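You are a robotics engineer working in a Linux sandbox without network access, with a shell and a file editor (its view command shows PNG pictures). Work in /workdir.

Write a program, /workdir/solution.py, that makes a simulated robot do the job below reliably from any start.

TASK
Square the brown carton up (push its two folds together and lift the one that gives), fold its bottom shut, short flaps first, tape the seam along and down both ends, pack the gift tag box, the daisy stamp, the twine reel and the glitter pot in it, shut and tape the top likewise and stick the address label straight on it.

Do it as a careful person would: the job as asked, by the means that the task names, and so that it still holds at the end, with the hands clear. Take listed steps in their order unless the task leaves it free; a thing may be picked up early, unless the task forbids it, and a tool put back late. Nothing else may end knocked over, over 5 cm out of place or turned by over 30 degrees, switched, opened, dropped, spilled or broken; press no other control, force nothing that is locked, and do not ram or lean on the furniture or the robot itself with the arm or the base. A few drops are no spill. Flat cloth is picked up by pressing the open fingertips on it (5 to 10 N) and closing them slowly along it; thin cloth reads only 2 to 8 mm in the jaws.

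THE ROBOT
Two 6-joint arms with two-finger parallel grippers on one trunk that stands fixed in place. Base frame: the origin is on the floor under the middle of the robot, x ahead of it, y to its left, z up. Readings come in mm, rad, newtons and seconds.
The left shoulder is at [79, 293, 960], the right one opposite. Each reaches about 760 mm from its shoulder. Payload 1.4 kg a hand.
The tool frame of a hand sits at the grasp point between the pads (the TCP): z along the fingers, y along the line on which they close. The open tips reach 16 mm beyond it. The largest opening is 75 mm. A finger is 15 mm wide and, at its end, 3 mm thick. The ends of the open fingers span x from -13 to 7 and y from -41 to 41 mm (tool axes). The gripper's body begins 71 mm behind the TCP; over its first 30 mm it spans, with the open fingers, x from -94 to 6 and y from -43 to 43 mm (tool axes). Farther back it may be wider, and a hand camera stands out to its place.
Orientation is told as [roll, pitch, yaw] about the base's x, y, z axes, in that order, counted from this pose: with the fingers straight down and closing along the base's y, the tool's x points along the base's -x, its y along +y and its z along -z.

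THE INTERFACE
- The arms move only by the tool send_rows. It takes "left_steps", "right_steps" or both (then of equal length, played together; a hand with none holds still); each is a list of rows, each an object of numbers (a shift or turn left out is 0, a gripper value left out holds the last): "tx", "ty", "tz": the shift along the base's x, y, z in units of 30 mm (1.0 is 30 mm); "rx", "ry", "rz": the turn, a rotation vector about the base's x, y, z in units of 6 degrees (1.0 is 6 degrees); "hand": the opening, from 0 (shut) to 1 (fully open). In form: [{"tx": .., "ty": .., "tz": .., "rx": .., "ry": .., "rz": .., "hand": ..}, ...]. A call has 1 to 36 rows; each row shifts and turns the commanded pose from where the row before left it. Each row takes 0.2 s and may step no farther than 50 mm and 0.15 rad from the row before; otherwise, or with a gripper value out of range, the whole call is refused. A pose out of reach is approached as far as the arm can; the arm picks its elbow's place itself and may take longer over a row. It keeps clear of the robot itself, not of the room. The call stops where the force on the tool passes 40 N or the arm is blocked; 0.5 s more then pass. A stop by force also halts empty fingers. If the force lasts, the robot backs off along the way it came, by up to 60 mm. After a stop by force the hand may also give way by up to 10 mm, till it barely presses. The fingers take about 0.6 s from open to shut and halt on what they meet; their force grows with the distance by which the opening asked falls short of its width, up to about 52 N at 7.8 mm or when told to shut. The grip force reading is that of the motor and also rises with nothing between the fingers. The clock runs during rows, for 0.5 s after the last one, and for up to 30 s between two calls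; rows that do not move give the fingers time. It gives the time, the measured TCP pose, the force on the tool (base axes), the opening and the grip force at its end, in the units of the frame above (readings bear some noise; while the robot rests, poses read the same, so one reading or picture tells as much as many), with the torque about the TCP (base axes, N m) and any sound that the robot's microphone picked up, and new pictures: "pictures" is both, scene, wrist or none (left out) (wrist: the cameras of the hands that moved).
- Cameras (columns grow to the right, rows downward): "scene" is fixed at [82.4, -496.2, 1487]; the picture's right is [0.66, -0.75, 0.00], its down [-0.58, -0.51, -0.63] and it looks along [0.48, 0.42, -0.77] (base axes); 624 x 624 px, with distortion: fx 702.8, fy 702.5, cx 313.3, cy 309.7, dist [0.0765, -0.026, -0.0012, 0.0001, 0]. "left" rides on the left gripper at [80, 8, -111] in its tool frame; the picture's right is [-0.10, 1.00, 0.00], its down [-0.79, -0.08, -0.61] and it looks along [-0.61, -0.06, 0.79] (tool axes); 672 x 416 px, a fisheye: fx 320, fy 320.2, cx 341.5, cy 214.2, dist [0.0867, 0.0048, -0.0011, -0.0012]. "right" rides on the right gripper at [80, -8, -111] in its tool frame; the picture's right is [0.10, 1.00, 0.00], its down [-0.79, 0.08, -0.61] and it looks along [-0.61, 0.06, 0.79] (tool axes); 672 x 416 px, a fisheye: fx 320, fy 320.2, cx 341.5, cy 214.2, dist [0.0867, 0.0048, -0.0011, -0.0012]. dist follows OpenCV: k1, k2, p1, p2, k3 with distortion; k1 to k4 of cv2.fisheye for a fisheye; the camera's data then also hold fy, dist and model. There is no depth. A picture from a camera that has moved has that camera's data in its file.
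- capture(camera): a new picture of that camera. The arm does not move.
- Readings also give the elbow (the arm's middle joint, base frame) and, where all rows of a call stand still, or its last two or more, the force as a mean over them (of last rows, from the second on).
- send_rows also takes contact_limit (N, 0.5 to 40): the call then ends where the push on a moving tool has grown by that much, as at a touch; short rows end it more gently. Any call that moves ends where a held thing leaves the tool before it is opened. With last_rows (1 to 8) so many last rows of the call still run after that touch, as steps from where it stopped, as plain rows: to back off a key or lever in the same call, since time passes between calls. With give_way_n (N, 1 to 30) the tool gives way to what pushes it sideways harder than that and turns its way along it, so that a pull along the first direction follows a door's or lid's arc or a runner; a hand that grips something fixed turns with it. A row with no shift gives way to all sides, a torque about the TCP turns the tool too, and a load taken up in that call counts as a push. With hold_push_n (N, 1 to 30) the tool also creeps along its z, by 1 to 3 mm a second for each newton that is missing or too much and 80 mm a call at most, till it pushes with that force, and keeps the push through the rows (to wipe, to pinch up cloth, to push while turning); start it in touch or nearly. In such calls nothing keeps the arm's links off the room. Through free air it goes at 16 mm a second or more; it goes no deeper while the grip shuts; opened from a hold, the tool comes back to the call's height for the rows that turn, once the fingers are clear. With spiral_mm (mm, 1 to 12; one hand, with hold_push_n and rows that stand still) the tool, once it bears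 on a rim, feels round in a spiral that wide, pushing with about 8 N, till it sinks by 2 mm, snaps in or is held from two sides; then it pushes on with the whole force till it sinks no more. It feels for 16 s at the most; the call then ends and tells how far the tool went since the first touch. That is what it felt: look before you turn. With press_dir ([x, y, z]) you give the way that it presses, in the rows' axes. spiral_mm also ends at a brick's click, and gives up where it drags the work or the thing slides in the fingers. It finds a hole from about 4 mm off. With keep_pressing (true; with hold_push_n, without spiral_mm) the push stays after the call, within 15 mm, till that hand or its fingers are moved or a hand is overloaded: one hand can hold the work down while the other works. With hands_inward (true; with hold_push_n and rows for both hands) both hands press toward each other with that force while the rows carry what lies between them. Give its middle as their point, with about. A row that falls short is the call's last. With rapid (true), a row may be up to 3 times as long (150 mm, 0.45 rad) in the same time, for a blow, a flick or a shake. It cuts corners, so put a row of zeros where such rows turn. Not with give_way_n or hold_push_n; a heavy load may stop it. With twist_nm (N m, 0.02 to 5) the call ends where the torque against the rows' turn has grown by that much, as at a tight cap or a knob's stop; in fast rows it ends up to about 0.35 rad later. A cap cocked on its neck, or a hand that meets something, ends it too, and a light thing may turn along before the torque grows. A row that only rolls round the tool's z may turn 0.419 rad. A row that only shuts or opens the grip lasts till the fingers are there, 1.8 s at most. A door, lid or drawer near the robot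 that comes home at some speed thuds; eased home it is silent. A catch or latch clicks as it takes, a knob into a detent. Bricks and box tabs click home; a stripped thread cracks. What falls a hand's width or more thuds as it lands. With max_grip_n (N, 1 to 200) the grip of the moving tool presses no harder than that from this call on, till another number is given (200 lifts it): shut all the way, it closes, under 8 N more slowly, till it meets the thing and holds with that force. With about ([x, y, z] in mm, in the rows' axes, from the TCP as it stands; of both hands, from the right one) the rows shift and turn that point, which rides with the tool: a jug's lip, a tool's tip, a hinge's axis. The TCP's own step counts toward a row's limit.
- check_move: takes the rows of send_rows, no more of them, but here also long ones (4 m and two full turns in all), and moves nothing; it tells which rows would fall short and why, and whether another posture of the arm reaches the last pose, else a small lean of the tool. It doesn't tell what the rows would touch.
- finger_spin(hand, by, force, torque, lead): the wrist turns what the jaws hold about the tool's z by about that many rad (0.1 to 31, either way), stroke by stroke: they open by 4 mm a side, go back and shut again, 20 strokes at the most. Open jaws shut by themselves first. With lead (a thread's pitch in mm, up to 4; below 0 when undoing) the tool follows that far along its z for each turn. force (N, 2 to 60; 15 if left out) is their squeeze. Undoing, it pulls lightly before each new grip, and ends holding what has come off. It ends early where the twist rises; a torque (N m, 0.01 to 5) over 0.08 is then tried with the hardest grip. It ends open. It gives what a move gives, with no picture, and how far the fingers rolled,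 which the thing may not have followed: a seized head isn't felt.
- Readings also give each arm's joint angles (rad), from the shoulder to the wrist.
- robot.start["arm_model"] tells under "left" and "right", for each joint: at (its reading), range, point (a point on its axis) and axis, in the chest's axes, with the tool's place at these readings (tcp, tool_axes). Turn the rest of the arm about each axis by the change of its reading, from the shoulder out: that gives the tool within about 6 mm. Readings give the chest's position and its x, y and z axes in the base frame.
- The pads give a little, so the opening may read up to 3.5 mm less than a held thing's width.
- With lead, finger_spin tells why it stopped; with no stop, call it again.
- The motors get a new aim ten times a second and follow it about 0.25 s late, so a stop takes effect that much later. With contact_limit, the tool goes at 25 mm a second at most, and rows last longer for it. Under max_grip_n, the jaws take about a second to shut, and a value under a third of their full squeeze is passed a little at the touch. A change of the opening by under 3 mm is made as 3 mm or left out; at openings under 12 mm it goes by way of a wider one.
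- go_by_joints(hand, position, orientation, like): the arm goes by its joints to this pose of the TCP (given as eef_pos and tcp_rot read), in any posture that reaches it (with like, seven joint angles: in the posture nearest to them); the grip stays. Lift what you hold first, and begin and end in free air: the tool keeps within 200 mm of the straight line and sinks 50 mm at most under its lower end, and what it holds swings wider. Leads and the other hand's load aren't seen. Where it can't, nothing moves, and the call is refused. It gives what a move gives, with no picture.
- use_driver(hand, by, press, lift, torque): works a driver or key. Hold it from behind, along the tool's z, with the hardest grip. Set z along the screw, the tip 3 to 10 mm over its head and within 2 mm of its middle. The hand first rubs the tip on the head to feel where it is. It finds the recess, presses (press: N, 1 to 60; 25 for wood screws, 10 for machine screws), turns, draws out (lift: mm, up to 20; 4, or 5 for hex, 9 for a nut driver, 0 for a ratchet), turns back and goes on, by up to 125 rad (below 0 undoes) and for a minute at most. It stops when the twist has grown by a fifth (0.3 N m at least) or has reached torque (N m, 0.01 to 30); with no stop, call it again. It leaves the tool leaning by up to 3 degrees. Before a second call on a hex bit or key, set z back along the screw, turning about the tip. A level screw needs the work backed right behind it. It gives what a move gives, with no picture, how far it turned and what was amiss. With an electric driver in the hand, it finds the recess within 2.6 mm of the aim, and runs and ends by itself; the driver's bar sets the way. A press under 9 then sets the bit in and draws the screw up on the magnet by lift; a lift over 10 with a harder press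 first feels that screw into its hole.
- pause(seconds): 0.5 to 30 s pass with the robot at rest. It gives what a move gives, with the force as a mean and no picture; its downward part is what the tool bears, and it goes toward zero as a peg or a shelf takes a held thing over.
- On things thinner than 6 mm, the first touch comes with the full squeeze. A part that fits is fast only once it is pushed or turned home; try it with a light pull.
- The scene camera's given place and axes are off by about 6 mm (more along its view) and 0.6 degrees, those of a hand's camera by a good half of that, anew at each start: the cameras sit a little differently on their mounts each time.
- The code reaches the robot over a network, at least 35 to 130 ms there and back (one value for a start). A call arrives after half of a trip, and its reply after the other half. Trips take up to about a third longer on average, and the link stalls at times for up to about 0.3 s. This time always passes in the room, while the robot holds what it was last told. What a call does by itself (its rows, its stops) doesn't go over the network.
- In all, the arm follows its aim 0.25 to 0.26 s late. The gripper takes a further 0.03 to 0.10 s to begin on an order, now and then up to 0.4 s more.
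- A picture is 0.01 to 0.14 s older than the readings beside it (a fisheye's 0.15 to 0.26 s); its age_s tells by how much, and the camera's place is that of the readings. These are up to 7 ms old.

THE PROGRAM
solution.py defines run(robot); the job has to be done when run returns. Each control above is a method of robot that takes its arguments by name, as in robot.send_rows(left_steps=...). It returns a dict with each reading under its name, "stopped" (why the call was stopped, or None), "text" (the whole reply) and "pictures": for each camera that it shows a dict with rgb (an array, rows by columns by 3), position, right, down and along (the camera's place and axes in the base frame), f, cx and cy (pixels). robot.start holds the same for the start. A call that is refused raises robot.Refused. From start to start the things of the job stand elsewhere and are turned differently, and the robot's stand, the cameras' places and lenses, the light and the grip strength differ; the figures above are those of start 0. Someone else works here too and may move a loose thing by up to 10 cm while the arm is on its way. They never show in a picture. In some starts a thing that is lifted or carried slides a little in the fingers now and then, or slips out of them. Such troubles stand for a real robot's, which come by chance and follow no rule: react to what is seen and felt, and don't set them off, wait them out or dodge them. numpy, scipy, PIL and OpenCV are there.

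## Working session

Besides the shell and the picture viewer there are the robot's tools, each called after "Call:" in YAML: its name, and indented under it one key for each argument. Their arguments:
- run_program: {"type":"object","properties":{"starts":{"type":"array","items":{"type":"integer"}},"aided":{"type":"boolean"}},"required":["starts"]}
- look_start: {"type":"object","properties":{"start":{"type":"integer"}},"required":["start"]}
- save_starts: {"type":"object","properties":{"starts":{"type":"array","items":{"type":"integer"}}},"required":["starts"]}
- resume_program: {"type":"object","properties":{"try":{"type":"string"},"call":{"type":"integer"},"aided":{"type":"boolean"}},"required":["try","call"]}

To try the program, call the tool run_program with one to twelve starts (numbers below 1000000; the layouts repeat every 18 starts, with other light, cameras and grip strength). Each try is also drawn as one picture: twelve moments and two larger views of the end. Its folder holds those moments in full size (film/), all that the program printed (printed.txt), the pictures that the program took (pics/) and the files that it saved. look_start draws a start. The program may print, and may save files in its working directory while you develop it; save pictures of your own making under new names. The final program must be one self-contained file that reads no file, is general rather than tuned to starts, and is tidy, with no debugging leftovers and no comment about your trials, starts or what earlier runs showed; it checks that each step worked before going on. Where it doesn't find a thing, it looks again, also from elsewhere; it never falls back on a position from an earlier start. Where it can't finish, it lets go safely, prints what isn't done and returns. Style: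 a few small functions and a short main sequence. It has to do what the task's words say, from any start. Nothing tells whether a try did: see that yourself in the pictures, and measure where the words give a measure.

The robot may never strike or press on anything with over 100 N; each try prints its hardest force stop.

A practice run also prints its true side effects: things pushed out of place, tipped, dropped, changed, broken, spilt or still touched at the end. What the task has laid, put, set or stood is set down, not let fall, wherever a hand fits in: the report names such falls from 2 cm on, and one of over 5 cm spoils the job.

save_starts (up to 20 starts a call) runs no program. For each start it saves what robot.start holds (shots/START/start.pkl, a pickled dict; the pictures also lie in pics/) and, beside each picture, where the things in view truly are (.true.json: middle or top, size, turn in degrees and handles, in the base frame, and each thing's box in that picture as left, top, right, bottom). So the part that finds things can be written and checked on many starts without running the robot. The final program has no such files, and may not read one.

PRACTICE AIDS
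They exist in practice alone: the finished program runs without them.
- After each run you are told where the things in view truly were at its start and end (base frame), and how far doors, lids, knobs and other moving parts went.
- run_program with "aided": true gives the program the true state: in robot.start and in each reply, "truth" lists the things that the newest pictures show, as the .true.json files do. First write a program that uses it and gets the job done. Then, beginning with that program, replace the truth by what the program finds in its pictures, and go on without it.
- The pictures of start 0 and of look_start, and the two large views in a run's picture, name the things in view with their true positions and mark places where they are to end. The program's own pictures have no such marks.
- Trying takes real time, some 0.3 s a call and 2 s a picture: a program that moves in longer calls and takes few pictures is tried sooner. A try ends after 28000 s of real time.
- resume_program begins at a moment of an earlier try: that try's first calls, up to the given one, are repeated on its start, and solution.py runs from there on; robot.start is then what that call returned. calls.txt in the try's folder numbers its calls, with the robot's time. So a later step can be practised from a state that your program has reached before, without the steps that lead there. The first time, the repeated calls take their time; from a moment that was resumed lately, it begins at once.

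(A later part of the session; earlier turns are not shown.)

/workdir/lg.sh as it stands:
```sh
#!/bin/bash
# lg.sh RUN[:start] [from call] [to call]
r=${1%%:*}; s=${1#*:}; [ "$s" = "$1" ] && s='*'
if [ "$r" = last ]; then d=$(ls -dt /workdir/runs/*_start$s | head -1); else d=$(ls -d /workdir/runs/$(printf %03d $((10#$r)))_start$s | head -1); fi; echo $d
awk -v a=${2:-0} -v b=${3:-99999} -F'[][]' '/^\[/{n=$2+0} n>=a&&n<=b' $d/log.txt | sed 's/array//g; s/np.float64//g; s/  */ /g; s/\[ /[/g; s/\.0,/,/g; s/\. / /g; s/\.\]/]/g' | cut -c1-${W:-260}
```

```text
truly, at the start (base frame, mm): brown carton middle [439.0, -84.0, 742.0], turned -111.0 degrees; gift tag box middle [422.0, 210.0, 758.0], turned -90.0 degrees; brown carton inside top [398.0, -69.0, 818.0], turned -111.0 degrees; daisy stamp middle [338.0, 133.0, 756.0], turned -90.0 degrees; twine reel middle [338.0, 217.0, 761.0], turned -90.0 degrees; glitter pot middle [422.0, 125.0, 761.0], turned -90.0 degrees; address label middle [558.0, 164.0, 815.0], turned -104.0 degrees; brown carton front bottom flap middle [356.0, -53.0, 742.0], turned to 0.0 degrees (shut 90.0, open 0.0); brown carton left bottom flap middle [370.0, -26.0, 748.0], turned to 0.0 degrees (shut 90.0, open 0.0); picking tray middle [380.0, 175.0, 746.0], turned -90.0 degrees; brown carton back bottom flap middle [303.0, -193.0, 751.0], turned to 0.0 degrees (shut 90.0, open 0.0); brown carton left wall middle [450.0, -56.0, 748.0], turned to 2.0 degrees (shut 90.0, open 0.0); brown carton right bottom flap middle [296.0, -223.0, 744.0], turned to -0.0 degrees (shut 90.0, open 0.0); brown carton back wall middle [386.0, -225.0, 751.0], turned to 178.0 degrees (shut 90.0, open 0.0); brown carton right wall middle [375.0, -253.0, 744.0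], turned to 2.0 degrees (shut 90.0, open 0.0); label feeder middle [583.0, 158.0, 777.0], turned -104.0 degrees
truly, at the end (base frame, mm): brown carton middle [426.0, -124.0, 866.0], turned -34.0 degrees; gift tag box middle [422.0, 210.0, 758.0], turned -90.0 degrees; brown carton inside top [469.0, -61.0, 911.0], turned -34.0 degrees; daisy stamp middle [338.0, 133.0, 756.0], turned -90.0 degrees; twine reel middle [338.0, 217.0, 761.0], turned -90.0 degrees; glitter pot middle [422.0, 125.0, 761.0], turned -90.0 degrees; address label middle [558.0, 164.0, 815.0], turned -104.0 degrees; brown carton front bottom flap middle [431.0, -118.0, 955.0], turned to 11.4 degrees (shut 90.0, open 0.0); brown carton back bottom flap middle [497.0, -31.0, 928.0], turned to 73.8 degrees (shut 90.0, open 0.0); brown carton left bottom flap middle [414.0, -25.0, 915.0], turned to 87.9 degrees (shut 90.0, open 0.0); brown carton right bottom flap middle [530.0, -100.0, 914.0], turned to 89.3 degrees (shut 90.0, open 0.0); brown carton back wall middle [518.0, -1.0, 866.0], turned to 92.6 degrees (shut 90.0, open 0.0); brown carton left wall middle [384.0, -2.0, 866.0], turned to 87.4 degrees (shut 90.0, open 0.0); brown carton front top flap middle [427.0, -124.0, 778.0], turned to 0.5 degrees (shut 90.0, open 0.0); brown carton right wall middle [561.0, -122.0, 866.0], turned to 87.4 degrees (shut 90.0, open 0.0); brown carton left top flap middle [383.0, -2.0, 782.0], turned to -1.0 degrees (shut 90.0, open 0.0)
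truly, parts that move: brown carton front bottom flap turns from 90 (shut) to 0 (open) degrees: 0 at the start, -7.5 to 29.8 on the way, 11.4 at the end; brown carton left bottom flap turns from 90 (shut) to 0 (open) degrees: 0 at the start, -3.9 to 150.6 on the way, 87.9 at the end; brown carton back bottom flap turns from 90 (shut) to 0 (open) degrees: 0 at the start, -14.3 to 90.3 on the way, 73.8 at the end; brown carton left wall turns from 90 (shut) to 0 (open) degrees: 2 at the start, 2 to 135 on the way, 87.4 at the end; brown carton right bottom flap turns from 90 (shut) to 0 (open) degrees: -0 at the start, -4.8 to 145.5 on the way, 89.3 at the end; brown carton back wall turns from 90 (shut) to 0 (open) degrees: 178 at the start, 45 to 178 on the way, 92.6 at the end; brown carton right wall turns from 90 (shut) to 0 (open) degrees: 2 at the start, 2 to 135 on the way, 87.4 at the end; brown carton left top flap turns from 90 (shut) to 0 (open) degrees: 0 at the start, -1.4 to 0 on the way, -1 at the end
Trouble: a long flap sprang back.
Trouble: a long flap sprang back.
Trouble: a long flap sprang back.
Trouble: a long flap sprang back.
Trouble: a hand has lost its work.
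exit at 6

start 46: the program ran to its end; ended at 1924 s after 961 calls; force stops 1, the hardest at 40 N; side effects: none; picture: runs/102_start46/film.png
truly, at the start (base frame, mm): brown carton middle [306.0, -81.0, 742.0], turned -87.0 degrees; gift tag box middle [346.0, 197.0, 758.0], turned -95.0 degrees; brown carton inside top [261.0, -84.0, 818.0], turned -87.0 degrees; daisy stamp middle [256.0, 127.0, 756.0], turned -95.0 degrees; twine reel middle [263.0, 211.0, 761.0], turned -95.0 degrees; glitter pot middle [339.0, 112.0, 761.0], turned -95.0 degrees; address label middle [473.0, 168.0, 815.0], turned -104.0 degrees; picking tray middle [301.0, 165.0, 746.0], turned -95.0 degrees; label feeder middle [498.0, 162.0, 777.0], turned -104.0 degrees; brown carton left wall middle [304.0, -51.0, 748.0], turned to 2.0 degrees (shut 90.0, open 0.0); brown carton left bottom flap middle [219.0, -56.0, 748.0], turned to 0.0 degrees (shut 90.0, open 0.0); brown carton front bottom flap middle [217.0, -86.0, 742.0], turned to 0.0 degrees (shut 90.0, open 0.0); brown carton left top flap middle [389.0, -46.0, 748.0], turned to 0.0 degrees (shut 90.0, open 0.0); brown carton front top flap middle [394.0, -76.0, 742.0], turned to 0.0 degrees (shut 90.0, open 0.0); brown carton back wall middle [314.0, -231.0, 751.0], turned to 178.0 degrees (shut 90.0, open 0.0); brown carton back bottom flap middle [225.0, -236.0, 751.0], turned to 0.0 degrees (shut 90.0, open 0.0)
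truly, at the end (base frame, mm): brown carton middle [463.0, -70.0, 792.0], turned -46.0 degrees; address label middle [431.0, -101.0, 845.0], turned -137.0 degrees; picking tray middle [301.0, 165.0, 746.0], turned -95.0 degrees; label feeder middle [498.0, 162.0, 777.0], turned -104.0 degrees; yellow t-shirt middle [618.0, 365.0, 778.0], its own corners (two of the hem, then the upper outer ends) [[650.0, 268.0, 747.0], [653.0, 360.0, 745.0], [690.0, 434.0, 748.0], [523.0, 331.0, 745.0]], the middle of its top edge [578.0, 460.0, 755.0], 23% lying open; sorting tub middle [607.0, 367.0, 770.0], turned 0.0 degrees
truly, parts that move: brown carton left wall turns from 90 (shut) to 0 (open) degrees: 2 at the start, 2 to 135 on the way, 89.6 at the end; brown carton left bottom flap turns from 90 (shut) to 0 (open) degrees: 0 at the start, -1.7 to 147.9 on the way, 89.7 at the end; brown carton front bottom flap turns from 90 (shut) to 0 (open) degrees: 0 at the start, -5.8 to 90.3 on the way, 90.1 at the end; brown carton left top flap turns from 90 (shut) to 0 (open) degrees: 0 at the start, -1.4 to 146.3 on the way, 90 at the end; brown carton front top flap turns from 90 (shut) to 0 (open) degrees: 0 at the start, -1.2 to 90.3 on the way, 90.3 at the end; brown carton back wall turns from 90 (shut) to 0 (open) degrees: 178 at the start, 45 to 178 on the way, 90.4 at the end; brown carton back bottom flap turns from 90 (shut) to 0 (open) degrees: 0 at the start, -27.7 to 90.4 on the way, 90 at the end; brown carton right bottom flap turns from 90 (shut) to 0 (open) degrees: -0 at the start, -1.1 to 141.4 on the way, 89.7 at the end
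Trouble: the fingers missed the flap.
Trouble: the label is not on the carton.
done up to 15

start 48: the program ran to its end; ended at 256 s after 103 calls; force stops 0; side effects: none; picture: runs/102_start48/film.png
truly, at the start (base frame, mm): brown carton middle [379.0, -21.0, 742.0], turned -110.0 degrees; gift tag box middle [380.0, 257.0, 758.0], turned -97.0 degrees; brown carton inside top [337.0, -5.0, 818.0], turned -110.0 degrees; daisy stamp middle [288.0, 191.0, 756.0], turned -97.0 degrees; twine reel middle [298.0, 274.0, 761.0], turned -97.0 degrees; glitter pot middle [371.0, 173.0, 761.0], turned -97.0 degrees; address label middle [522.0, 217.0, 815.0], turned -85.0 degrees; brown carton back bottom flap middle [244.0, -131.0, 751.0], turned to 0.0 degrees (shut 90.0, open 0.0); brown carton front bottom flap middle [296.0, 10.0, 742.0], turned to 0.0 degrees (shut 90.0, open 0.0); brown carton left bottom flap middle [310.0, 37.0, 748.0], turned to 0.0 degrees (shut 90.0, open 0.0); brown carton back wall middle [328.0, -161.0, 751.0], turned to 178.0 degrees (shut 90.0, open 0.0); brown carton left wall middle [389.0, 8.0, 748.0], turned to 2.0 degrees (shut 90.0, open 0.0); picking tray middle [335.0, 227.0, 746.0], turned -97.0 degrees; brown carton back top flap middle [411.0, -192.0, 751.0], turned to 0.0 degrees (shut 90.0, open 0.0); brown carton front top flap middle [462.0, -51.0, 742.0], turned to 0.0 degrees (shut 90.0, open 0.0); brown carton left top flap middle [469.0, -21.0, 748.0], turned to 0.0 degrees (shut 90.0, open 0.0)
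truly, at the end (base frame, mm): gift tag box middle [380.0, 257.0, 758.0], turned -97.0 degrees; brown carton inside top [337.0, -5.0, 818.0], turned -110.0 degrees; daisy stamp middle [288.0, 191.0, 756.0], turned -97.0 degrees; twine reel middle [298.0, 274.0, 761.0], turned -97.0 degrees; glitter pot middle [371.0, 173.0, 761.0], turned -97.0 degrees; address label middle [522.0, 217.0, 815.0], turned -85.0 degrees; picking tray middle [335.0, 227.0, 746.0], turned -97.0 degrees; label feeder middle [548.0, 220.0, 777.0], turned -85.0 degrees
truly, parts that move: brown carton back bottom flap turns from 90 (shut) to 0 (open) degrees: 0 at the start, 0 to 0 on the way, 0 at the end; brown carton front bottom flap turns from 90 (shut) to 0 (open) degrees: 0 at the start, 0 to 0 on the way, 0 at the end; brown carton left bottom flap turns from 90 (shut) to 0 (open) degrees: 0 at the start, 0 to 0 on the way, 0 at the end; brown carton back wall turns from 90 (shut) to 0 (open) degrees: 178 at the start, 178 to 178 on the way, 178 at the end; brown carton left wall turns from 90 (shut) to 0 (open) degrees: 2 at the start, 2 to 2 on the way, 2 at the end; brown carton back top flap turns from 90 (shut) to 0 (open) degrees: 0 at the start, 0 to 0 on the way, 0 at the end; brown carton front top flap turns from 90 (shut) to 0 (open) degrees: 0 at the start, 0 to 0 on the way, 0 at the end; brown carton left top flap turns from 90 (shut) to 0 (open) degrees: 0 at the start, 0 to 0 on the way, 0 at the end
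Trouble: there is no place where the hands can do the work.
Trouble: there is no place where the hands can do the work.
Trouble: there is no place where the hands can do the work.
Trouble: there is no place where the hands can do the work.
Trouble: there is no place where the hands can do the work.
exit at 2

start 49: the program ran to its end; ended at 857 s after 385 calls; force stops 1, the hardest at 40 N; side effects: none; picture: runs/102_start49/film.png
truly, at the start (base frame, mm): brown carton middle [458.0, 199.0, 742.0], turned -38.0 degrees; gift tag box middle [281.0, 420.0, 758.0], turned -63.0 degrees; brown carton inside top [431.0, 164.0, 818.0], turned -38.0 degrees; daisy stamp middle [242.0, 314.0, 756.0], turned -63.0 degrees; twine reel middle [203.0, 388.0, 761.0], turned -63.0 degrees; glitter pot middle [320.0, 345.0, 761.0], turned -63.0 degrees; address label middle [387.0, 496.0, 815.0], turned -54.0 degrees; picking tray middle [260.0, 370.0, 746.0], turned -63.0 degrees; brown carton left bottom flap middle [382.0, 151.0, 748.0], turned to 0.0 degrees (shut 90.0, open 0.0); brown carton front bottom flap middle [403.0, 129.0, 742.0], turned to 0.0 degrees (shut 90.0, open 0.0); brown carton left wall middle [434.0, 218.0, 748.0], turned to 2.0 degrees (shut 90.0, open 0.0); brown carton left top flap middle [487.0, 285.0, 748.0], turned to 0.0 degrees (shut 90.0, open 0.0); brown carton back bottom flap middle [522.0, 37.0, 751.0], turned to 0.0 degrees (shut 90.0, open 0.0); label feeder middle [408.0, 511.0, 777.0], turned -54.0 degrees; brown carton front top flap middle [513.0, 269.0, 742.0], turned to 0.0 degrees (shut 90.0, open 0.0); brown carton right bottom flap middle [548.0, 22.0, 744.0], turned to -0.0 degrees (shut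 90.0, open 0.0)
truly, at the end (base frame, mm): brown carton middle [432.0, 97.0, 866.0], turned -11.0 degrees; gift tag box middle [281.0, 420.0, 758.0], turned -63.0 degrees; brown carton inside top [448.0, 172.0, 911.0], turned -11.0 degrees; daisy stamp middle [242.0, 314.0, 756.0], turned -63.0 degrees; twine reel middle [203.0, 388.0, 761.0], turned -63.0 degrees; address label middle [387.0, 496.0, 815.0], turned -54.0 degrees; picking tray middle [260.0, 370.0, 746.0], turned -63.0 degrees; brown carton back bottom flap middle [470.0, 249.0, 955.0], turned to -3.7 degrees (shut 90.0, open 0.0); brown carton left bottom flap middle [383.0, 184.0, 917.0], turned to 85.0 degrees (shut 90.0, open 0.0); brown carton left wall middle [346.0, 193.0, 866.0], turned to 87.4 degrees (shut 90.0, open 0.0); label feeder middle [408.0, 511.0, 777.0], turned -54.0 degrees; brown carton back wall middle [469.0, 246.0, 866.0], turned to 92.6 degrees (shut 90.0, open 0.0); brown carton left top flap middle [346.0, 193.0, 782.0], turned to -1.0 degrees (shut 90.0, open 0.0); brown carton back top flap middle [469.0, 246.0, 778.0], turned to 0.9 degrees (shut 90.0, open 0.0); brown carton front bottom flap middle [432.0, 96.0, 955.0], turned to -0.7 degrees (shut 90.0, open 0.0); yellow t-shirt middle [355.0, 731.0, 778.0], its own corners (two of the hem, then the upper outer ends) [[446.0, 685.0, 747.0], [383.0, 752.0, 745.0], [357.0, 830.0, 748.0], [312.0, 639.0, 745.0]], the middle of its top edge [260.0, 769.0, 755.0], 23% lying open
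truly, parts that move: brown carton left bottom flap turns from 90 (shut) to 0 (open) degrees: 0 at the start, -7.7 to 143.5 on the way, 85 at the end; brown carton front bottom flap turns from 90 (shut) to 0 (open) degrees: 0 at the start, -1.2 to 0.4 on the way, -0.7 at the end; brown carton left wall turns from 90 (shut) to 0 (open) degrees: 2 at the start, 2 to 135 on the way, 87.4 at the end; brown carton left top flap turns from 90 (shut) to 0 (open) degrees: 0 at the start, -1.3 to 0 on the way, -1 at the end; brown carton back bottom flap turns from 90 (shut) to 0 (open) degrees: 0 at the start, -14.8 to 0.9 on the way, -3.7 at the end; brown carton front top flap turns from 90 (shut) to 0 (open) degrees: 0 at the start, -1.1 to 1.4 on the way, 0.3 at the end; brown carton right bottom flap turns from 90 (shut) to 0 (open) degrees: -0 at the start, -0.5 to 138.4 on the way, 77 at the end; brown carton back wall turns from 90 (shut) to 0 (open) degrees: 178 at the start, 45 to 178 on the way, 92.6 at the end
Trouble: a hand has lost its work.
Trouble: a hand was stopped: stopped in row 6 (right hand): the held thing left the tool; the commanded pose is now the measured one.
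Trouble: a hand was stopped: stopped in row 5 (right hand): the held thing left the tool; the commanded pose is now the measured one.
Trouble: there is no place where the hands can do the work.
Trouble: there is no place where the hands can do the work.
exit at 6

start 50: the program ran to its end; ended at 839 s after 441 calls; force stops 1, the hardest at 40 N; side effects: carton left bottom is still touched; carton right bottom is still touched; picture: runs/102_start50/film.png
truly, at the start (base frame, mm): brown carton middle [506.0, 237.0, 742.0], turned -45.0 degrees; gift tag box middle [291.0, 447.0, 758.0], turned -45.0 degrees; brown carton inside top [474.0, 205.0, 818.0], turned -45.0 degrees; daisy stamp middle [286.0, 333.0, 756.0], turned -45.0 degrees; twine reel middle [227.0, 392.0, 761.0], turned -45.0 degrees; glitter pot middle [351.0, 387.0, 761.0], turned -45.0 degrees; address label middle [441.0, 519.0, 815.0], turned -45.0 degrees; picking tray middle [286.0, 392.0, 746.0], turned -45.0 degrees; label feeder middle [460.0, 537.0, 777.0], turned -45.0 degrees; brown carton front bottom flap middle [443.0, 174.0, 742.0], turned to 0.0 degrees (shut 90.0, open 0.0); brown carton left bottom flap middle [424.0, 198.0, 748.0], turned to 0.0 degrees (shut 90.0, open 0.0); brown carton left wall middle [484.0, 258.0, 748.0], turned to 2.0 degrees (shut 90.0, open 0.0); brown carton back bottom flap middle [549.0, 68.0, 751.0], turned to 0.0 degrees (shut 90.0, open 0.0); brown carton left top flap middle [544.0, 318.0, 748.0], turned to 0.0 degrees (shut 90.0, open 0.0); brown carton right bottom flap middle [573.0, 50.0, 744.0], turned to -0.0 degrees (shut 90.0, open 0.0); brown carton front top flap middle [568.0, 300.0, 742.0], turned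 to 0.0 degrees (shut 90.0, open 0.0)
truly, at the end (base frame, mm): brown carton middle [407.0, 156.0, 866.0], turned -86.0 degrees; gift tag box middle [291.0, 447.0, 758.0], turned -45.0 degrees; brown carton inside top [483.0, 161.0, 911.0], turned -86.0 degrees; daisy stamp middle [286.0, 333.0, 756.0], turned -45.0 degrees; twine reel middle [227.0, 392.0, 761.0], turned -45.0 degrees; address label middle [441.0, 519.0, 815.0], turned -45.0 degrees; brown carton left bottom flap middle [475.0, 248.0, 951.0], turned to 0.9 degrees (shut 90.0, open 0.0); brown carton right bottom flap middle [495.0, 68.0, 933.0], turned to 58.2 degrees (shut 90.0, open 0.0); brown carton right wall middle [489.0, 36.0, 866.0], turned to 75.3 degrees (shut 90.0, open 0.0); brown carton back bottom flap middle [571.0, 130.0, 953.0], turned to -20.5 degrees (shut 90.0, open 0.0); brown carton left wall middle [475.0, 249.0, 866.0], turned to 75.3 degrees (shut 90.0, open 0.0); brown carton front bottom flap middle [407.0, 156.0, 955.0], turned to 0.4 degrees (shut 90.0, open 0.0); brown carton back wall middle [558.0, 129.0, 866.0], turned to 104.7 degrees (shut 90.0, open 0.0); brown carton right top flap middle [489.0, 36.0, 781.0], turned to 1.0 degrees (shut 90.0, open 0.0); brown carton left top flap middle [475.0, 250.0, 781.0], turned to -1.1 degrees (shut 90.0, open 0.0); brown carton back top flap middle [555.0, 128.0, 778.0], turned to 3.4 degrees (shut 90.0, open 0.0)
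truly, parts that move: brown carton front bottom flap turns from 90 (shut) to 0 (open) degrees: 0 at the start, -0.9 to 6.4 on the way, 0.4 at the end; brown carton left bottom flap turns from 90 (shut) to 0 (open) degrees: 0 at the start, -10.8 to 3.1 on the way, 0.9 at the end; brown carton left wall turns from 90 (shut) to 0 (open) degrees: 2 at the start, 2 to 135 on the way, 75.3 at the end; brown carton back bottom flap turns from 90 (shut) to 0 (open) degrees: 0 at the start, -20.5 to 3.9 on the way, -20.5 at the end; brown carton left top flap turns from 90 (shut) to 0 (open) degrees: 0 at the start, -1.3 to 0 on the way, -1.1 at the end; brown carton right bottom flap turns from 90 (shut) to 0 (open) degrees: -0 at the start, -9.7 to 58.2 on the way, 58.2 at the end; brown carton front top flap turns from 90 (shut) to 0 (open) degrees: 0 at the start, -1.2 to 0.8 on the way, -0.1 at the end; brown carton back top flap turns from 90 (shut) to 0 (open) degrees: 0 at the start, -0.3 to 3.4 on the way, 3.4 at the end
Trouble: the right arm could not be measured against the mat.
Trouble: the right arm could not be measured against the mat.
Trouble: a hand has lost its work.
Trouble: a hand has lost its work.
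Trouble: a hand has lost its work.
exit at 5

start 51: the program ran to its end; ended at 2290 s after 1235 calls; force stops 1, the hardest at 40 N; side effects: none; picture: runs/102_start51/film.png
truly, at the start (base frame, mm): gift tag box middle [522.0, 160.0, 758.0], turned -90.0 degrees; brown carton inside top [485.0, -158.0, 818.0], turned -82.0 degrees; daisy stamp middle [438.0, 83.0, 756.0], turned -90.0 degrees; twine reel middle [438.0, 167.0, 761.0], turned -90.0 degrees; glitter pot middle [522.0, 75.0, 761.0], turned -90.0 degrees; address label middle [657.0, 88.0, 815.0], turned -95.0 degrees; brown carton left bottom flap middle [441.0, -133.0, 748.0], turned to 0.0 degrees (shut 90.0, open 0.0); brown carton front bottom flap middle [441.0, -164.0, 742.0], turned to 0.0 degrees (shut 90.0, open 0.0); brown carton back bottom flap middle [461.0, -312.0, 751.0], turned to 0.0 degrees (shut 90.0, open 0.0); picking tray middle [480.0, 125.0, 746.0], turned -90.0 degrees; brown carton left wall middle [525.0, -122.0, 748.0], turned to 2.0 degrees (shut 90.0, open 0.0); brown carton right bottom flap middle [469.0, -342.0, 744.0], turned to -0.0 degrees (shut 90.0, open 0.0); brown carton back wall middle [549.0, -300.0, 751.0], turned to 178.0 degrees (shut 90.0, open 0.0); brown carton right wall middle [553.0, -330.0, 744.0], turned to 2.0 degrees (shut 90.0, open 0.0); brown carton left top flap middle [609.0, -110.0, 748.0], turned to 0.0 degrees (shut 90.0, open 0.0); brown carton front top flap middle [617.0, -140.0, 742.0], turned to 0.0 degrees (shut 90.0, open 0.0)
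truly, at the end (base frame, mm): brown carton middle [745.0, -343.0, 792.0], turned -96.0 degrees; gift tag box middle [715.0, -336.0, 759.0], turned 86.0 degrees; brown carton inside top [669.0, -334.0, 748.0], turned -96.0 degrees; glitter pot middle [708.0, -424.0, 764.0], turned -140.0 degrees; address label middle [657.0, 88.0, 815.0], turned -95.0 degrees; picking tray middle [480.0, 125.0, 746.0], turned -90.0 degrees
truly, parts that move: brown carton left bottom flap turns from 90 (shut) to 0 (open) degrees: 0 at the start, -7.9 to 147 on the way, 89.7 at the end; brown carton front bottom flap turns from 90 (shut) to 0 (open) degrees: 0 at the start, -4.6 to 90.3 on the way, 90 at the end; brown carton back bottom flap turns from 90 (shut) to 0 (open) degrees: 0 at the start, -15.3 to 90.3 on the way, 90 at the end; brown carton left wall turns from 90 (shut) to 0 (open) degrees: 2 at the start, 2 to 135 on the way, 87.4 at the end; brown carton right bottom flap turns from 90 (shut) to 0 (open) degrees: -0 at the start, -6.7 to 145.6 on the way, 89.7 at the end; brown carton back wall turns from 90 (shut) to 0 (open) degrees: 178 at the start, 45 to 178 on the way, 92.6 at the end; brown carton right wall turns from 90 (shut) to 0 (open) degrees: 2 at the start, 2 to 135 on the way, 87.4 at the end; brown carton left top flap turns from 90 (shut) to 0 (open) degrees: 0 at the start, -1.4 to 153.2 on the way, 90.4 at the end
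Trouble: the tape does not cover the seam.
Trouble: the right hand cannot get at its work.
Trouble: the tape does not cover the seam.
Trouble: a hand was stopped: stopped in row 9 (left hand): the force on the tool passed its limit at 40 N (the readings are from after the stop); the commanded pose is now the measured one.
Trouble: the carton is not to be seen as it should stand.
exit at 12
```

```bash
cd /workdir; for s in 37 46; do W=230 ./lg.sh 102:$s | grep -v "fit\|CHECKP\|approach" | sed -n '/bottom.s long/,/tape the bottom/p' | head -34; done
```

```text
[254] ===== fold the bottom's long flaps
[255] located [423.6 -82 867 ] shear -1.2 moved [0.1 0 ] err [-10.2 -3 1 ] -0.9 tilt 90 flaps [102 87 0 0] lb88 rb85 lw87
[255] rehearsed trial [0] 3.7
[255] plan left 104.7 11.1 fold_longs/shift/hold
[260] pinched [2.5]
[262] [399 -167 867] -37.0 90 lb88 rb85 lw87 l [-0 0.6 -3.5] [0 0 0]
[266] located [437.2 -109.4 867 ] shear -1.7 moved [3.9 1 ] err [-9.5 -2.5 1 ] 0.3 tilt 90 flaps [102 87 0 0] lb88 rb85 lw87
[267] plan right 101.2 8.7 fold_longs/ready_gun/swing_gun/take_gun/reach_for/way_to
[273] find gun hand score 0.67 moved [2.2 0.3] err [-13.5 -4.6] 0.2
[278] gun width 21.7 6.680636502345643e-16
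[286] find gun scene score 0.76 moved [3.8 0.8]
[287] plan left 85.4 5.2 fold_longs/fold_both_longs/press_long/sweep
[292] plan right 86.3 5.6 fold_longs/fold_both_longs/press_long/sweep
[296] [399 -167 866] -37.0 90 lb88 rb85 lw87 l [0.2 0.2 2.4] [0 0 0] r [0.6 -2.1 -1.1] [0 0 0]
[297] [399 -168 866] -37.0 90 bb9 fb11 lb88 rb85 lw88 l [3.7 -0 2.2] [-2.7 -3.4 -0.6] r [0.9 -3.2 1.3] [2.7 3.2 -1 ]
[299] [401 -167 866] -37.0 90 fb17 bb15 lb88 rb86 lw88 l [-3.4 -5.2 1.5] [-2.8 -4.9 -1.9] r [4.3 2.6 4.4] [3.5 3.7 -1.9]
[301] [405 -164 866] -38.0 90 fb30 bb41 lb88 rb87 bt5 lw89 l [0.8 3.4 -1.9] [-3.1 -5.1 -3.6] r [1.8 0.8 5 ] [4.4 4.7 -3 ]
[304] [434 -137 867] -31.0 90 fb13 lb88 bb48 rb88 bt4 lw89 l [19 7.9 7.5] [-0.2 -0.9 -3.9] r [-3.8 -4 5.5] [1.9 2.1 -1.9]
[307] [438 -131 870] -31.0 92 fb13 lb88 bb59 rb88 bt7 lw89 l [11.4 1.2 9.5] [1.3 -1.3 -5.8] r [4.4 0.8 12.2] [1.1 1.3 -3.7]
[310] [443 -121 881] -31.0 96 fb13 lb89 bb83 rb89 bt7 lw89 l [6 -5.2 22.5] [0.5 -0.7 -5.2] r [13.4 6.2 23.7] [1.2 1.1 -4.7]
[313] [443 -120 881] -31.0 96 fb13 lb94 bb89 rb90 bt7 lw88 l [4.5 -6.5 18 ] [0.7 -0 -5.9] r [17.9 9.7 28.8] [0.5 0 -5.8]
[315] [442 -120 881] -31.0 96 fb13 lb95 bb90 rb90 bt7 lw88 pressed
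[319] located [465.6 -59.8 867 ] shear -2.0 moved [57.2 1.1] err [-10.4 -3.8 1 ] 0.2 tilt 90 flaps [102 87 48 12] lb89 lw87
[319] TROUBLE a long flap sprang back persist/fold_longs/expect
[320] [427 -115 866] -38.0 90 lb89 lw87 trouble
[327] located [465.5 -59.6 867 ] shear -1.8 moved [0.2 0.3] err [-10.6 -3.5 1 ] -0.0 tilt 90 flaps [102 87 48 12] lb89 lw87
[327] rehearsed trial [0] 3.0
[327] plan left 104.7 11.1 fold_longs/shift/hold
[333] pinched [2.5]
[335] [405 -158 865] -36.0 81 fb9 lb88 bb52 rb89 lw88 l [-2 -0.2 0.5] [0 0 0]
[339] located [434 -95.1 867 ] shear -1.9 moved [12 7.6] err [-10.4 -1.6 1 ] -0.1 tilt 90 flaps [102 87 48 12] fb9 lb88 bb52 rb89 lw88
[340] plan left 87.8 5.8 fold_longs/fold_both_longs/press_long/sweep
[343] plan right 88.0 6.7 fold_longs/fold_both_longs/press_long/sweep
[347] [406 -160 866] -28.0 90 fb9 bb52 lb88 rb89 lw88 l [-0.5 -0.5 0.5] [0 0 0] r [-0.1 -0.5 -0.9] [0 0 0]
[277] ===== fold the bottom's long flaps
[278] located [412.6 -90.4 867 ] shear -1.5 moved [0.1 0 ] err [-2.6 4 1 ] -0.7 tilt 90 flaps [111 87 0 0] lb89 bb-8 rb84 lw87
[278] rehearsed trial [0] 4.2
[278] plan left 104.7 11.1 fold_longs/shift/hold
[284] pinched [2.5]
[287] [361 -181 866] -36.0 88 lb89 rb84 bb-8 lw87 l [0.2 -3.2 0.9] [0.4 -0.9 -0.4]
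[291] located [406.8 -114.8 867 ] shear -1.5 moved [8.6 0.7] err [-1.1 5.4 1 ] -0.2 tilt 90 flaps [111 87 0 0] lb89 bb-8 rb84 lw87
[292] plan right 101.7 8.7 fold_longs/ready_gun/swing_gun/take_gun/reach_for/way_to
[296] find gun hand score 0.68 moved [0.3 1.1] err [-2.1 0.3] 0.0
[299] gun width 21.7 4.64754623834122e-15
[307] find gun scene score 0.80 moved [1.3 0.4]
[308] plan left 85.9 5.8 fold_longs/fold_both_longs/press_long/sweep
[312] plan right 86.1 5.6 fold_longs/fold_both_longs/press_long/sweep
[317] [360 -183 866] -36.0 90 bb-8 lb89 rb84 lw87 l [-0.9 2 0.5] [0 0 0] r [-1.1 1.4 -0.1] [0 0 0]
[318] [362 -182 866] -36.0 90 fb11 bb9 lb89 rb84 lw88 l [4.2 2.3 0.6] [-2.8 -3.1 -0.7] r [-1.1 1.1 1.9] [2.5 3.8 -0.9]
[319] [364 -181 866] -37.0 90 fb19 bb18 lb89 rb84 bt2 lw89 l [0.1 -3.3 1.9] [-2.8 -3.1 -1.9] r [2.6 3.9 5.1] [2.6 4.2 -1.9]
[322] [365 -180 866] -37.0 90 fb33 bb34 lb89 rb85 bt2 lw90 l [-1 -2.9 3.9] [-2.8 -5.1 -3.2] r [6.3 2.5 7.4] [4.5 6.3 -2.8]
[325] [367 -180 866] -37.0 90 fb49 bb55 lb89 rb87 bt3 lw90 l [1.3 -1.1 8 ] [-2.9 -4.5 -3.1] r [5 2.3 7.1] [4.9 5.9 -3 ]
[328] [367 -180 866] -37.0 90 fb63 bb66 lb89 rb88 bt3 lw90 l [-0.2 -1.1 4.1] [-2.7 -3.7 -3.3] r [5.3 1.5 6.3] [4.4 4.7 -4.5]
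[331] [371 -177 866] -37.0 90 fb74 bb85 lb90 rb89 bt6 lw91 l [9.9 1.9 9.1] [-0.6 -0.6 -4.9] r [1.3 -0.4 2.4] [3.5 3 -5.7]
[332] [370 -178 866] -37.0 90 fb89 bb90 lb90 rb90 bt6 lw91 l [4.5 -1.1 2 ] [1 1.4 -6.2] r [1.3 0.7 2.8] [2.1 1 -6.6]
[334] [370 -178 866] -37.0 90 fb89 bb90 lb90 rb90 bt6 lw91 pressed
[338] located [411.5 -113.7 867 ] shear 1.4 moved [4.9 1.8] err [-3.2 2.6 1 ] -1.0 tilt 90 flaps [111 87 54 54] 
[338] ===== tape the bottom
```

```bash
cd /workdir; W=250 ./lg.sh 102:51 | grep -v "fit\|CHECKP\|approach\|plan" | sed -n '/top.s long/,$p' | head -90
```

```text
[934] ===== fold the top's long flaps
[935] located [424.3 -126.6 793 ] shear 4.2 moved [0.1 0 ] err [-2.5 7.4 1 ] -1.0 tilt 90 flaps [87 87 0 0] lb90 bb90 fb90 lt91 rt90 lw87
[935] rehearsed trial [1] 1.2
[944] pinched [2.7]
[946] [541 -75 793] -42.0 90 bb90 lb90 fb90 lt91 rt90 lw87 l [3 -1.3 1.4] [0 0 0]
[951] located [491.3 -127.2 793 ] shear 3.5 moved [2.8 0.6] err [-2 8 1] 0.1 tilt 90 flaps [87 87 0 0] bb90 fb90 rb90 lt91 rt90 lw87
[957] find gun hand score 0.59 moved [8.3 2.6] err [1.8 5.4] -0.0
[962] gun width 21.7 1.3730756185623545e-15
[971] find gun scene score 0.75 moved [2.7 0 ] err [1.8 6.3] -0.5
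[979] [541 -75 792] -42.0 90 fb90 bb90 lt91 rt90 lw87 l [-0 1.4 4.5] [0 0 0] r [-0.5 -0.8 0.6] [0 0 0]
[980] [540 -75 792] -42.0 90 fb90 bb90 ft8 bt10 lt91 rt90 lw87 l [-1.8 -1.6 6 ] [-3.3 -2.7 -0.4] r [-0.4 1 1.3] [2.7 3 -0.6]
[983] [540 -75 793] -42.0 90 fb90 bb90 ft18 bt24 lt91 rt90 lw87 l [-3.5 -3.2 4.1] [-4.7 -4.2 -0.7] r [0.8 0.8 1.7] [3.5 4.1 -1.3]
[986] [545 -62 792] -39.0 90 bb90 fb90 bt30 ft42 lt91 rt88 lw87 l [23.7 16.8 -2.8] [-2.5 -0.1 -2.2] r [-6.3 -3.5 -3.2] [2.6 3.4 -2.2]
[989] [545 -61 792] -39.0 90 bb90 fb90 bt39 ft46 lt91 rt88 lw87 l [18.3 12.6 -6.8] [-0.4 -0.4 -5.8] r [-3.9 -0.9 -5.1] [1.2 2.5 -4.7]
[992] [553 -35 792] -36.0 90 bb90 fb90 bt28 ft87 lt91 rt89 lw87 l [14.7 -1.1 32.1] [-0.6 0.5 -5.5] r [8.9 2.4 12.9] [0.9 1.9 -6.8]
[995] [554 -29 792] -34.0 90 bb90 fb90 bt35 lt91 ft90 rt90 lw87 l [10.6 -3.2 25.9] [-0.4 0.1 -5.2] r [7.4 4.2 6.6] [3.5 3.7 -8 ]
[998] [557 -27 792] -34.0 90 bb90 fb90 bt42 ft90 lt91 rt90 lw87 l [4.2 -4.7 12.7] [1 -0.2 -5.9] r [3 3.7 -5 ] [2.7 2.6 -11.3]
[1000] [557 -27 792] -34.0 90 bb90 fb90 bt42 ft90 lt91 rt90 lw87 pressed
[1004] located [518.5 -83.5 793 ] shear 2.4 moved [51.4 7.7] err [-0.2 7.8 1 ] -0.2 tilt 90 flaps [87 87 54 54] 
[1004] ===== tape the top
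[1005] located [518.5 -83.5 793 ] shear 2.4 moved [0.1 0 ] err [-0 7.8 1 ] -0.2 tilt 90 flaps [87 87 54 54] 
[1011] find gun hand score 0.86 moved [2.1 0 ] err [2.9 4.5] -0.6
[1016] gun width 22.0 0.4740438341592
[1027] [558 -26 792] -34.0 90 fb90 bb90 lt91 ft53 bt19 rt88 lw87 l [0.2 -2.1 5.2] [0.7 -0.8 -1.5]
[1030] [555 -27 792] -33.0 90 fb90 bb90 lt91 ft78 bt19 rt88 lw87 l [4.6 -6.3 7.9] [0.8 -1.2 -4.9]
[1033] [551 -30 792] -30.0 90 fb90 bb90 lt91 ft90 bt19 rt90 lw87 l [4.7 -6.2 2.4] [0.9 -1.5 -7.6]
[1036] [551 -30 792] -30.0 90 fb90 bb90 lt91 ft90 bt19 rt90 lw87 l [3.3 -4.9 1.6] [1 -0.9 -11.4]
[1041] [551 -30 792] -30.0 90 fb90 bb90 lt91 ft90 bt19 rt90 lw87 r [-0.6 -1.1 -0.7] [0 0 0] l [5 -4.5 1.7] [0 0 -13.1]
[1042] [551 -30 792] -30.0 90 fb90 bb90 lt91 ft90 bt19 rt90 lw87 r [-1.5 -2.4 -1.6] [-5.5 3.5 0 ] l [3.5 -5.2 1.6] [3.2 -2.2 -14 ]
[1043] [551 -30 792] -30.0 90 fb90 bb90 lt91 ft90 bt19 rt90 lw87 r [-0.9 -0.8 -0.9] [-5.7 3.1 0 ] l [3.5 -5.2 1.6] [3.2 -2.2 -14 ]
[1044] [551 -30 792] -30.0 90 fb90 bb90 lt91 ft90 bt19 rt90 lw87 r [-2.7 2.5 -0.8] [-0.4 -0.7 0 ] l [4.9 -4.9 2.1] [0 0 -13.1]
[1044] [551 -30 792] -30.0 90 fb90 bb90 lt91 ft90 bt19 rt90 lw87 roller [-0.5 -124.2 39.8] th 264 F [-1.4 0.4 -7 ] snap
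[1045] [551 -30 792] -30.0 90 fb90 bb90 lt91 ft90 bt19 rt90 lw87 wall
[1046] located [514.5 -89.7 793 ] shear 2.3 moved [7.4 4 ] err [-0.6 8.2 1 ] -0.2 tilt 90 flaps [90 90 90 90] fb90 bb90 lt91 ft90 bt19 rt90 lw87
[1047] [551 -30 792] -30.0 90 fb90 bb90 lt91 ft90 bt19 rt90 lw87 r [-1.7 -0.1 -0.7] [0 0 0]
[1048] [551 -30 792] -30.0 90 fb90 bb90 lt91 ft90 bt19 rt90 lw87 r [0.2 0.2 -0.9] [-0.1 -0.1 0 ]
[1051] [551 -30 792] -30.0 90 fb90 bb90 lt91 ft90 bt19 rt90 lw87 r [5.8 -3.4 0.4] [0.3 0.3 -1.8]
[1052] [551 -30 792] -30.0 90 fb90 bb90 lt91 ft90 bt19 rt90 lw87 r [-1.8 1.9 -0.7] [0.7 0.2 -5.1]
[1055] [551 -30 792] -30.0 90 fb90 bb90 lt91 ft90 bt19 rt91 lw87 r [-2.8 3.2 -1.7] [0.9 0.5 -9.8]
[1055] [551 -30 792] -30.0 90 fb90 bb90 lt91 ft90 bt19 rt91 lw87 roller [-1.4 -93 65.7] th 254 F [4.9 0.5 3.8] snap
[1056] [551 -30 792] -30.0 90 fb90 bb90 lt91 ft90 bt19 rt91 lw87 corner
[1060] [551 -30 792] -30.0 90 fb90 bb90 bt19 ft90 rt90 lt91 lw87 r [2.4 1.6 -2.3] [0.3 0.7 -8.3]
[1061] [551 -30 792] -30.0 90 fb90 bb90 bt19 lt91 ft90 rt90 lw87 r [0.8 -0.4 -2.3] [0.8 1 -8.1]
[1062] [551 -30 792] -30.0 90 fb90 bb90 lt91 bt19 ft90 rt90 lw87 r [1.1 2.7 -2.6] [0.8 1 -7.6]
[1065] [551 -30 792] -30.0 90 fb90 bb90 lt91 bt19 ft90 rt90 lw87 r [3.6 3.2 -3.1] [0.9 1 -7.6]
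[1065] [551 -30 792] -30.0 90 fb90 bb90 lt91 bt19 ft90 rt90 lw87 roller [-4.5 81.6 67.1] th 233 F [2.5 0.9 2.2] snap
[1066] [551 -30 792] -30.0 90 fb90 bb90 lt91 bt19 ft90 rt90 lw87 along
[1067] located [516.5 -90.4 793 ] shear 0.3 moved [2.1 0 ] err [3.6 6.2 1 ] -0.1 tilt 90 flaps [90 90 90 90] fb90 bb90 lt91 bt19 ft90 rt90 lw87
[1077] [551 -30 792] -30.0 90 fb90 bb90 lt91 ft90 bt19 rt90 lw87 r [2.8 5 -3.6] [1.2 1.2 -8.1]
[1080] [551 -30 792] -30.0 90 fb90 bb90 lt91 ft90 bt19 rt90 lw87 r [3.5 0.6 -2.1] [1.8 1.4 -3.7]
[1083] [551 -30 792] -30.0 90 fb90 bb90 lt91 ft90 bt19 rt90 lw87 r [1.7 -2.7 -3.1] [1.8 1.2 -1.7]
[1085] [551 -30 792] -30.0 90 fb90 bb90 lt91 ft90 bt19 rt90 lw87 r [2.3 3 -0.1] [2.2 1.1 -2.2]
[1085] [551 -30 792] -30.0 90 fb90 bb90 lt91 ft90 bt19 rt90 lw87 roller [-3.7 125 39.1] th 226 F [0.8 2.2 -0.8] snap
[1088] [551 -30 792] -30.0 90 fb90 bb90 lt91 ft90 bt19 rt90 lw87 r [1.8 4 -2.8] [7.4 -1.8 -1.7] l [2.7 -4 2.6] [-1.5 0.9 -14.5]
[1091] [551 -30 792] -30.0 90 fb90 bb90 lt91 ft90 bt19 rt90 lw87 r [0.9 1.5 -3.8] [7.3 -1.9 -2.3] l [2.3 -3.8 2.6] [-1.5 0.9 -14.5]
[1091] [551 -30 792] -30.0 90 fb90 bb90 lt91 ft90 bt19 rt90 lw87 roller [-1.7 120.5 8.8] th 223 F [-5.4 3.4 0.3] snap
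[1092] [551 -30 792] -30.0 90 fb90 bb90 lt91 ft90 bt19 rt90 lw87 down
[1095] [551 -30 792] -30.0 90 fb90 bb90 lt91 ft90 bt19 rt90 lw87 r [3.5 -0.1 -3 ] [6.3 -1.3 -1.9] l [2 -3.6 2.4] [-1.3 0.7 -14.8]
[1098] [551 -30 792] -30.0 90 fb90 bb90 lt91 ft90 bt19 rt90 lw87 r [5.7 -6.9 -8.2] [4.5 -0.6 -2.1] l [2.2 -3.5 2.2] [-0.8 0.5 -15.3]
[1098] [551 -30 792] -30.0 90 fb90 bb90 lt91 ft90 bt19 rt90 lw87 roller [3.1 128.9 13.2] th 255 F [-7.7 1.2 0.3] 
[1098] sounds 
[1101] [551 -30 792] -30.0 90 fb90 bb90 lt91 ft90 bt19 rt90 lw87 r [2.9 1.7 -3.9] [1.3 1.6 -2.2] l [2.1 -3.3 2.3] [0 0 -16.1]
[1101] [551 -30 792] -30.0 90 fb90 bb90 lt91 ft90 bt19 rt90 lw87 roller [-2.9 152.2 18.9] th 255 F [1.9 2 -5.6] 
[1102] [551 -30 792] -30.0 90 fb90 bb90 lt91 ft90 bt19 rt90 lw87 cut
[1113] located [513.1 -91.7 793 ] shear 3.2 moved [3.6 0.2] err [-0.9 6.6 1 ] -0.4 tilt 90 flaps [90 90 90 90] 
[1114] TROUBLE the tape does not cover the seam persist/tape_end/expect
[1115] [549 -30 792] -30.0 90 trouble
[1122] located [512.8 -91.7 793 ] shear 3.5 moved [0.2 0.1] err [-1.4 6.7 1 ] -0.4 tilt 90 flaps [90 90 90 90] 
[1127] find gun hand score 0.85 moved [7 3.6] err [1.7 3 ] -0.4
[1132] gun width 22.0 0.4762835504650469
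[1142] [543 -29 792] -28.0 90 fb90 bb90 lt91 ft53 bt22 rt88 lw87 l [3 -1.7 3 ] [-0 -0.6 -2.8]
[1145] [541 -30 792] -27.0 90 fb90 bb90 lt91 ft74 bt22 rt88 lw87 l [4.6 -3.7 4.2] [0.8 -0.5 -4.8]
[1148] [535 -33 792] -24.0 90 fb90 bb90 lt91 ft90 bt22 rt90 lw87 l [4.5 -3.1 0.9] [1.6 -1.2 -8.8]
[1151] [535 -33 792] -24.0 90 fb90 bb90 lt91 ft90 bt22 rt90 lw87 l [4.8 -1.8 1.5] [1.2 -0.5 -11.7]
[1155] [535 -33 792] -24.0 90 fb90 bb90 lt91 ft90 bt22 rt90 lw87 r [0.9 -1.9 -0.7] [0 0 0] l [6 -1.2 0.1] [0 0 -13.2]
[1156] [535 -33 792] -24.0 90 fb90 bb90 lt91 ft90 bt22 rt90 lw87 r [-0 -3.1 -1.5] [-5.6 3.1 -0.1] l [4.6 -1.5 0.3] [3.4 -2 -14 ]
[1157] [535 -33 792] -24.0 90 fb90 bb90 lt91 ft90 bt22 rt90 lw87 r [0.9 -3.6 -1.4] [-5.7 2.7 -0.1] l [4.6 -1.5 0.3] [3.4 -2 -14 ]
[1159] [535 -33 792] -24.0 90 fb90 bb90 lt91 ft90 bt22 rt90 lw87 r [-2.8 2.3 -0.7] [-0.3 -0.7 -0.2] l [5.2 -1.7 0.4] [0 0 -13.2]
[1159] [535 -33 792] -24.0 90 fb90 bb90 lt91 ft90 bt22 rt90 lw87 roller [-0.5 -124.1 39.7] th 263 F [1.3 -0.1 -4.2] 
[1160] [535 -33 792] -24.0 90 fb90 bb90 lt91 ft90 bt22 rt90 lw87 wall
[1161] located [506.5 -96.7 793 ] shear 2.1 moved [8.1 6.8] err [-0.3 7.6 1 ] 0.3 tilt 90 flaps [90 90 90 90] fb90 bb90 lt91 ft90 bt22 rt90 lw87
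[1162] [535 -33 792] -24.0 90 fb90 bb90 lt91 ft90 bt22 rt90 lw87 r [2.3 -1.7 -0.3] [0 0 0]
[1163] [535 -33 792] -24.0 90 fb90 bb90 lt91 ft90 bt22 rt90 lw87 r [-1.7 1 -1.5] [0.1 -0.1 -0.1]
[1166] [535 -33 792] -24.0 90 fb90 bb90 lt91 ft90 bt22 rt90 lw87 r [3.3 -1.8 -3 ] [0.5 0.5 -2.6]
[1169] [535 -33 792] -24.0 90 fb90 bb90 lt91 ft90 bt22 rt90 lw87 r [-4.6 -0.3 -5.2] [0.9 0.8 -6.8]
[1172] [535 -33 792] -24.0 90 fb90 bb90 lt91 ft90 bt22 rt90 lw87 r [-6 1.5 -5.2] [0.7 0.5 -10.9]
[1172] [535 -33 792] -24.0 90 fb90 bb90 lt91 ft90 bt22 rt90 lw87 roller [1 -95.1 69.2] th 253 F [4.7 0.4 6.5] 
[1173] [535 -33 792] -24.0 90 fb90 bb90 lt91 ft90 bt22 lw87 corner
[1178] [535 -33 792] -24.0 90 fb90 bb90 bt22 ft90 lt91 lw87 r [-1 -0.3 -5.3] [0.3 0.6 -9.6]
[1181] [535 -33 792] -24.0 90 fb90 bb90 bt22 lt91 ft90 lw87 r [-1.9 2.1 -5.5] [0.7 1 -9.1]
```

```bash
cd /workdir/dev; ls ../runs/102_start51/v_1* | head -30; DRAW=1 python3 sheet.py 102:51 1000-1102
```

```text
../runs/102_start51/v_1000_pressed.pkl
../runs/102_start51/v_1004_carton.pkl
../runs/102_start51/v_1005_carton.pkl
../runs/102_start51/v_1011_find_gun.pkl
../runs/102_start51/v_1045_wall.pkl
../runs/102_start51/v_1046_carton.pkl
../runs/102_start51/v_1056_corner.pkl
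../runs/102_start51/v_1066_along.pkl
../runs/102_start51/v_1067_carton.pkl
../runs/102_start51/v_1092_down.pkl
../runs/102_start51/v_1102_cut.pkl
../runs/102_start51/v_1113_carton.pkl
../runs/102_start51/v_1115_trouble.pkl
../runs/102_start51/v_1122_carton.pkl
../runs/102_start51/v_1127_find_gun.pkl
../runs/102_start51/v_1160_wall.pkl
../runs/102_start51/v_1161_carton.pkl
../runs/102_start51/v_1173_corner.pkl
../runs/102_start51/v_1188_along.pkl
../runs/102_start51/v_1189_carton.pkl
../runs/102_start51/v_1194_trouble.pkl
../runs/102_start51/v_1216_find_gun.pkl
../runs/102_start51/v_1219_find_gun.pkl
../runs/102_start51/v_1232_find_gun.pkl
../runs/102_start51/v_1235_trouble.pkl
/workdir/runs/102_start51 11
```

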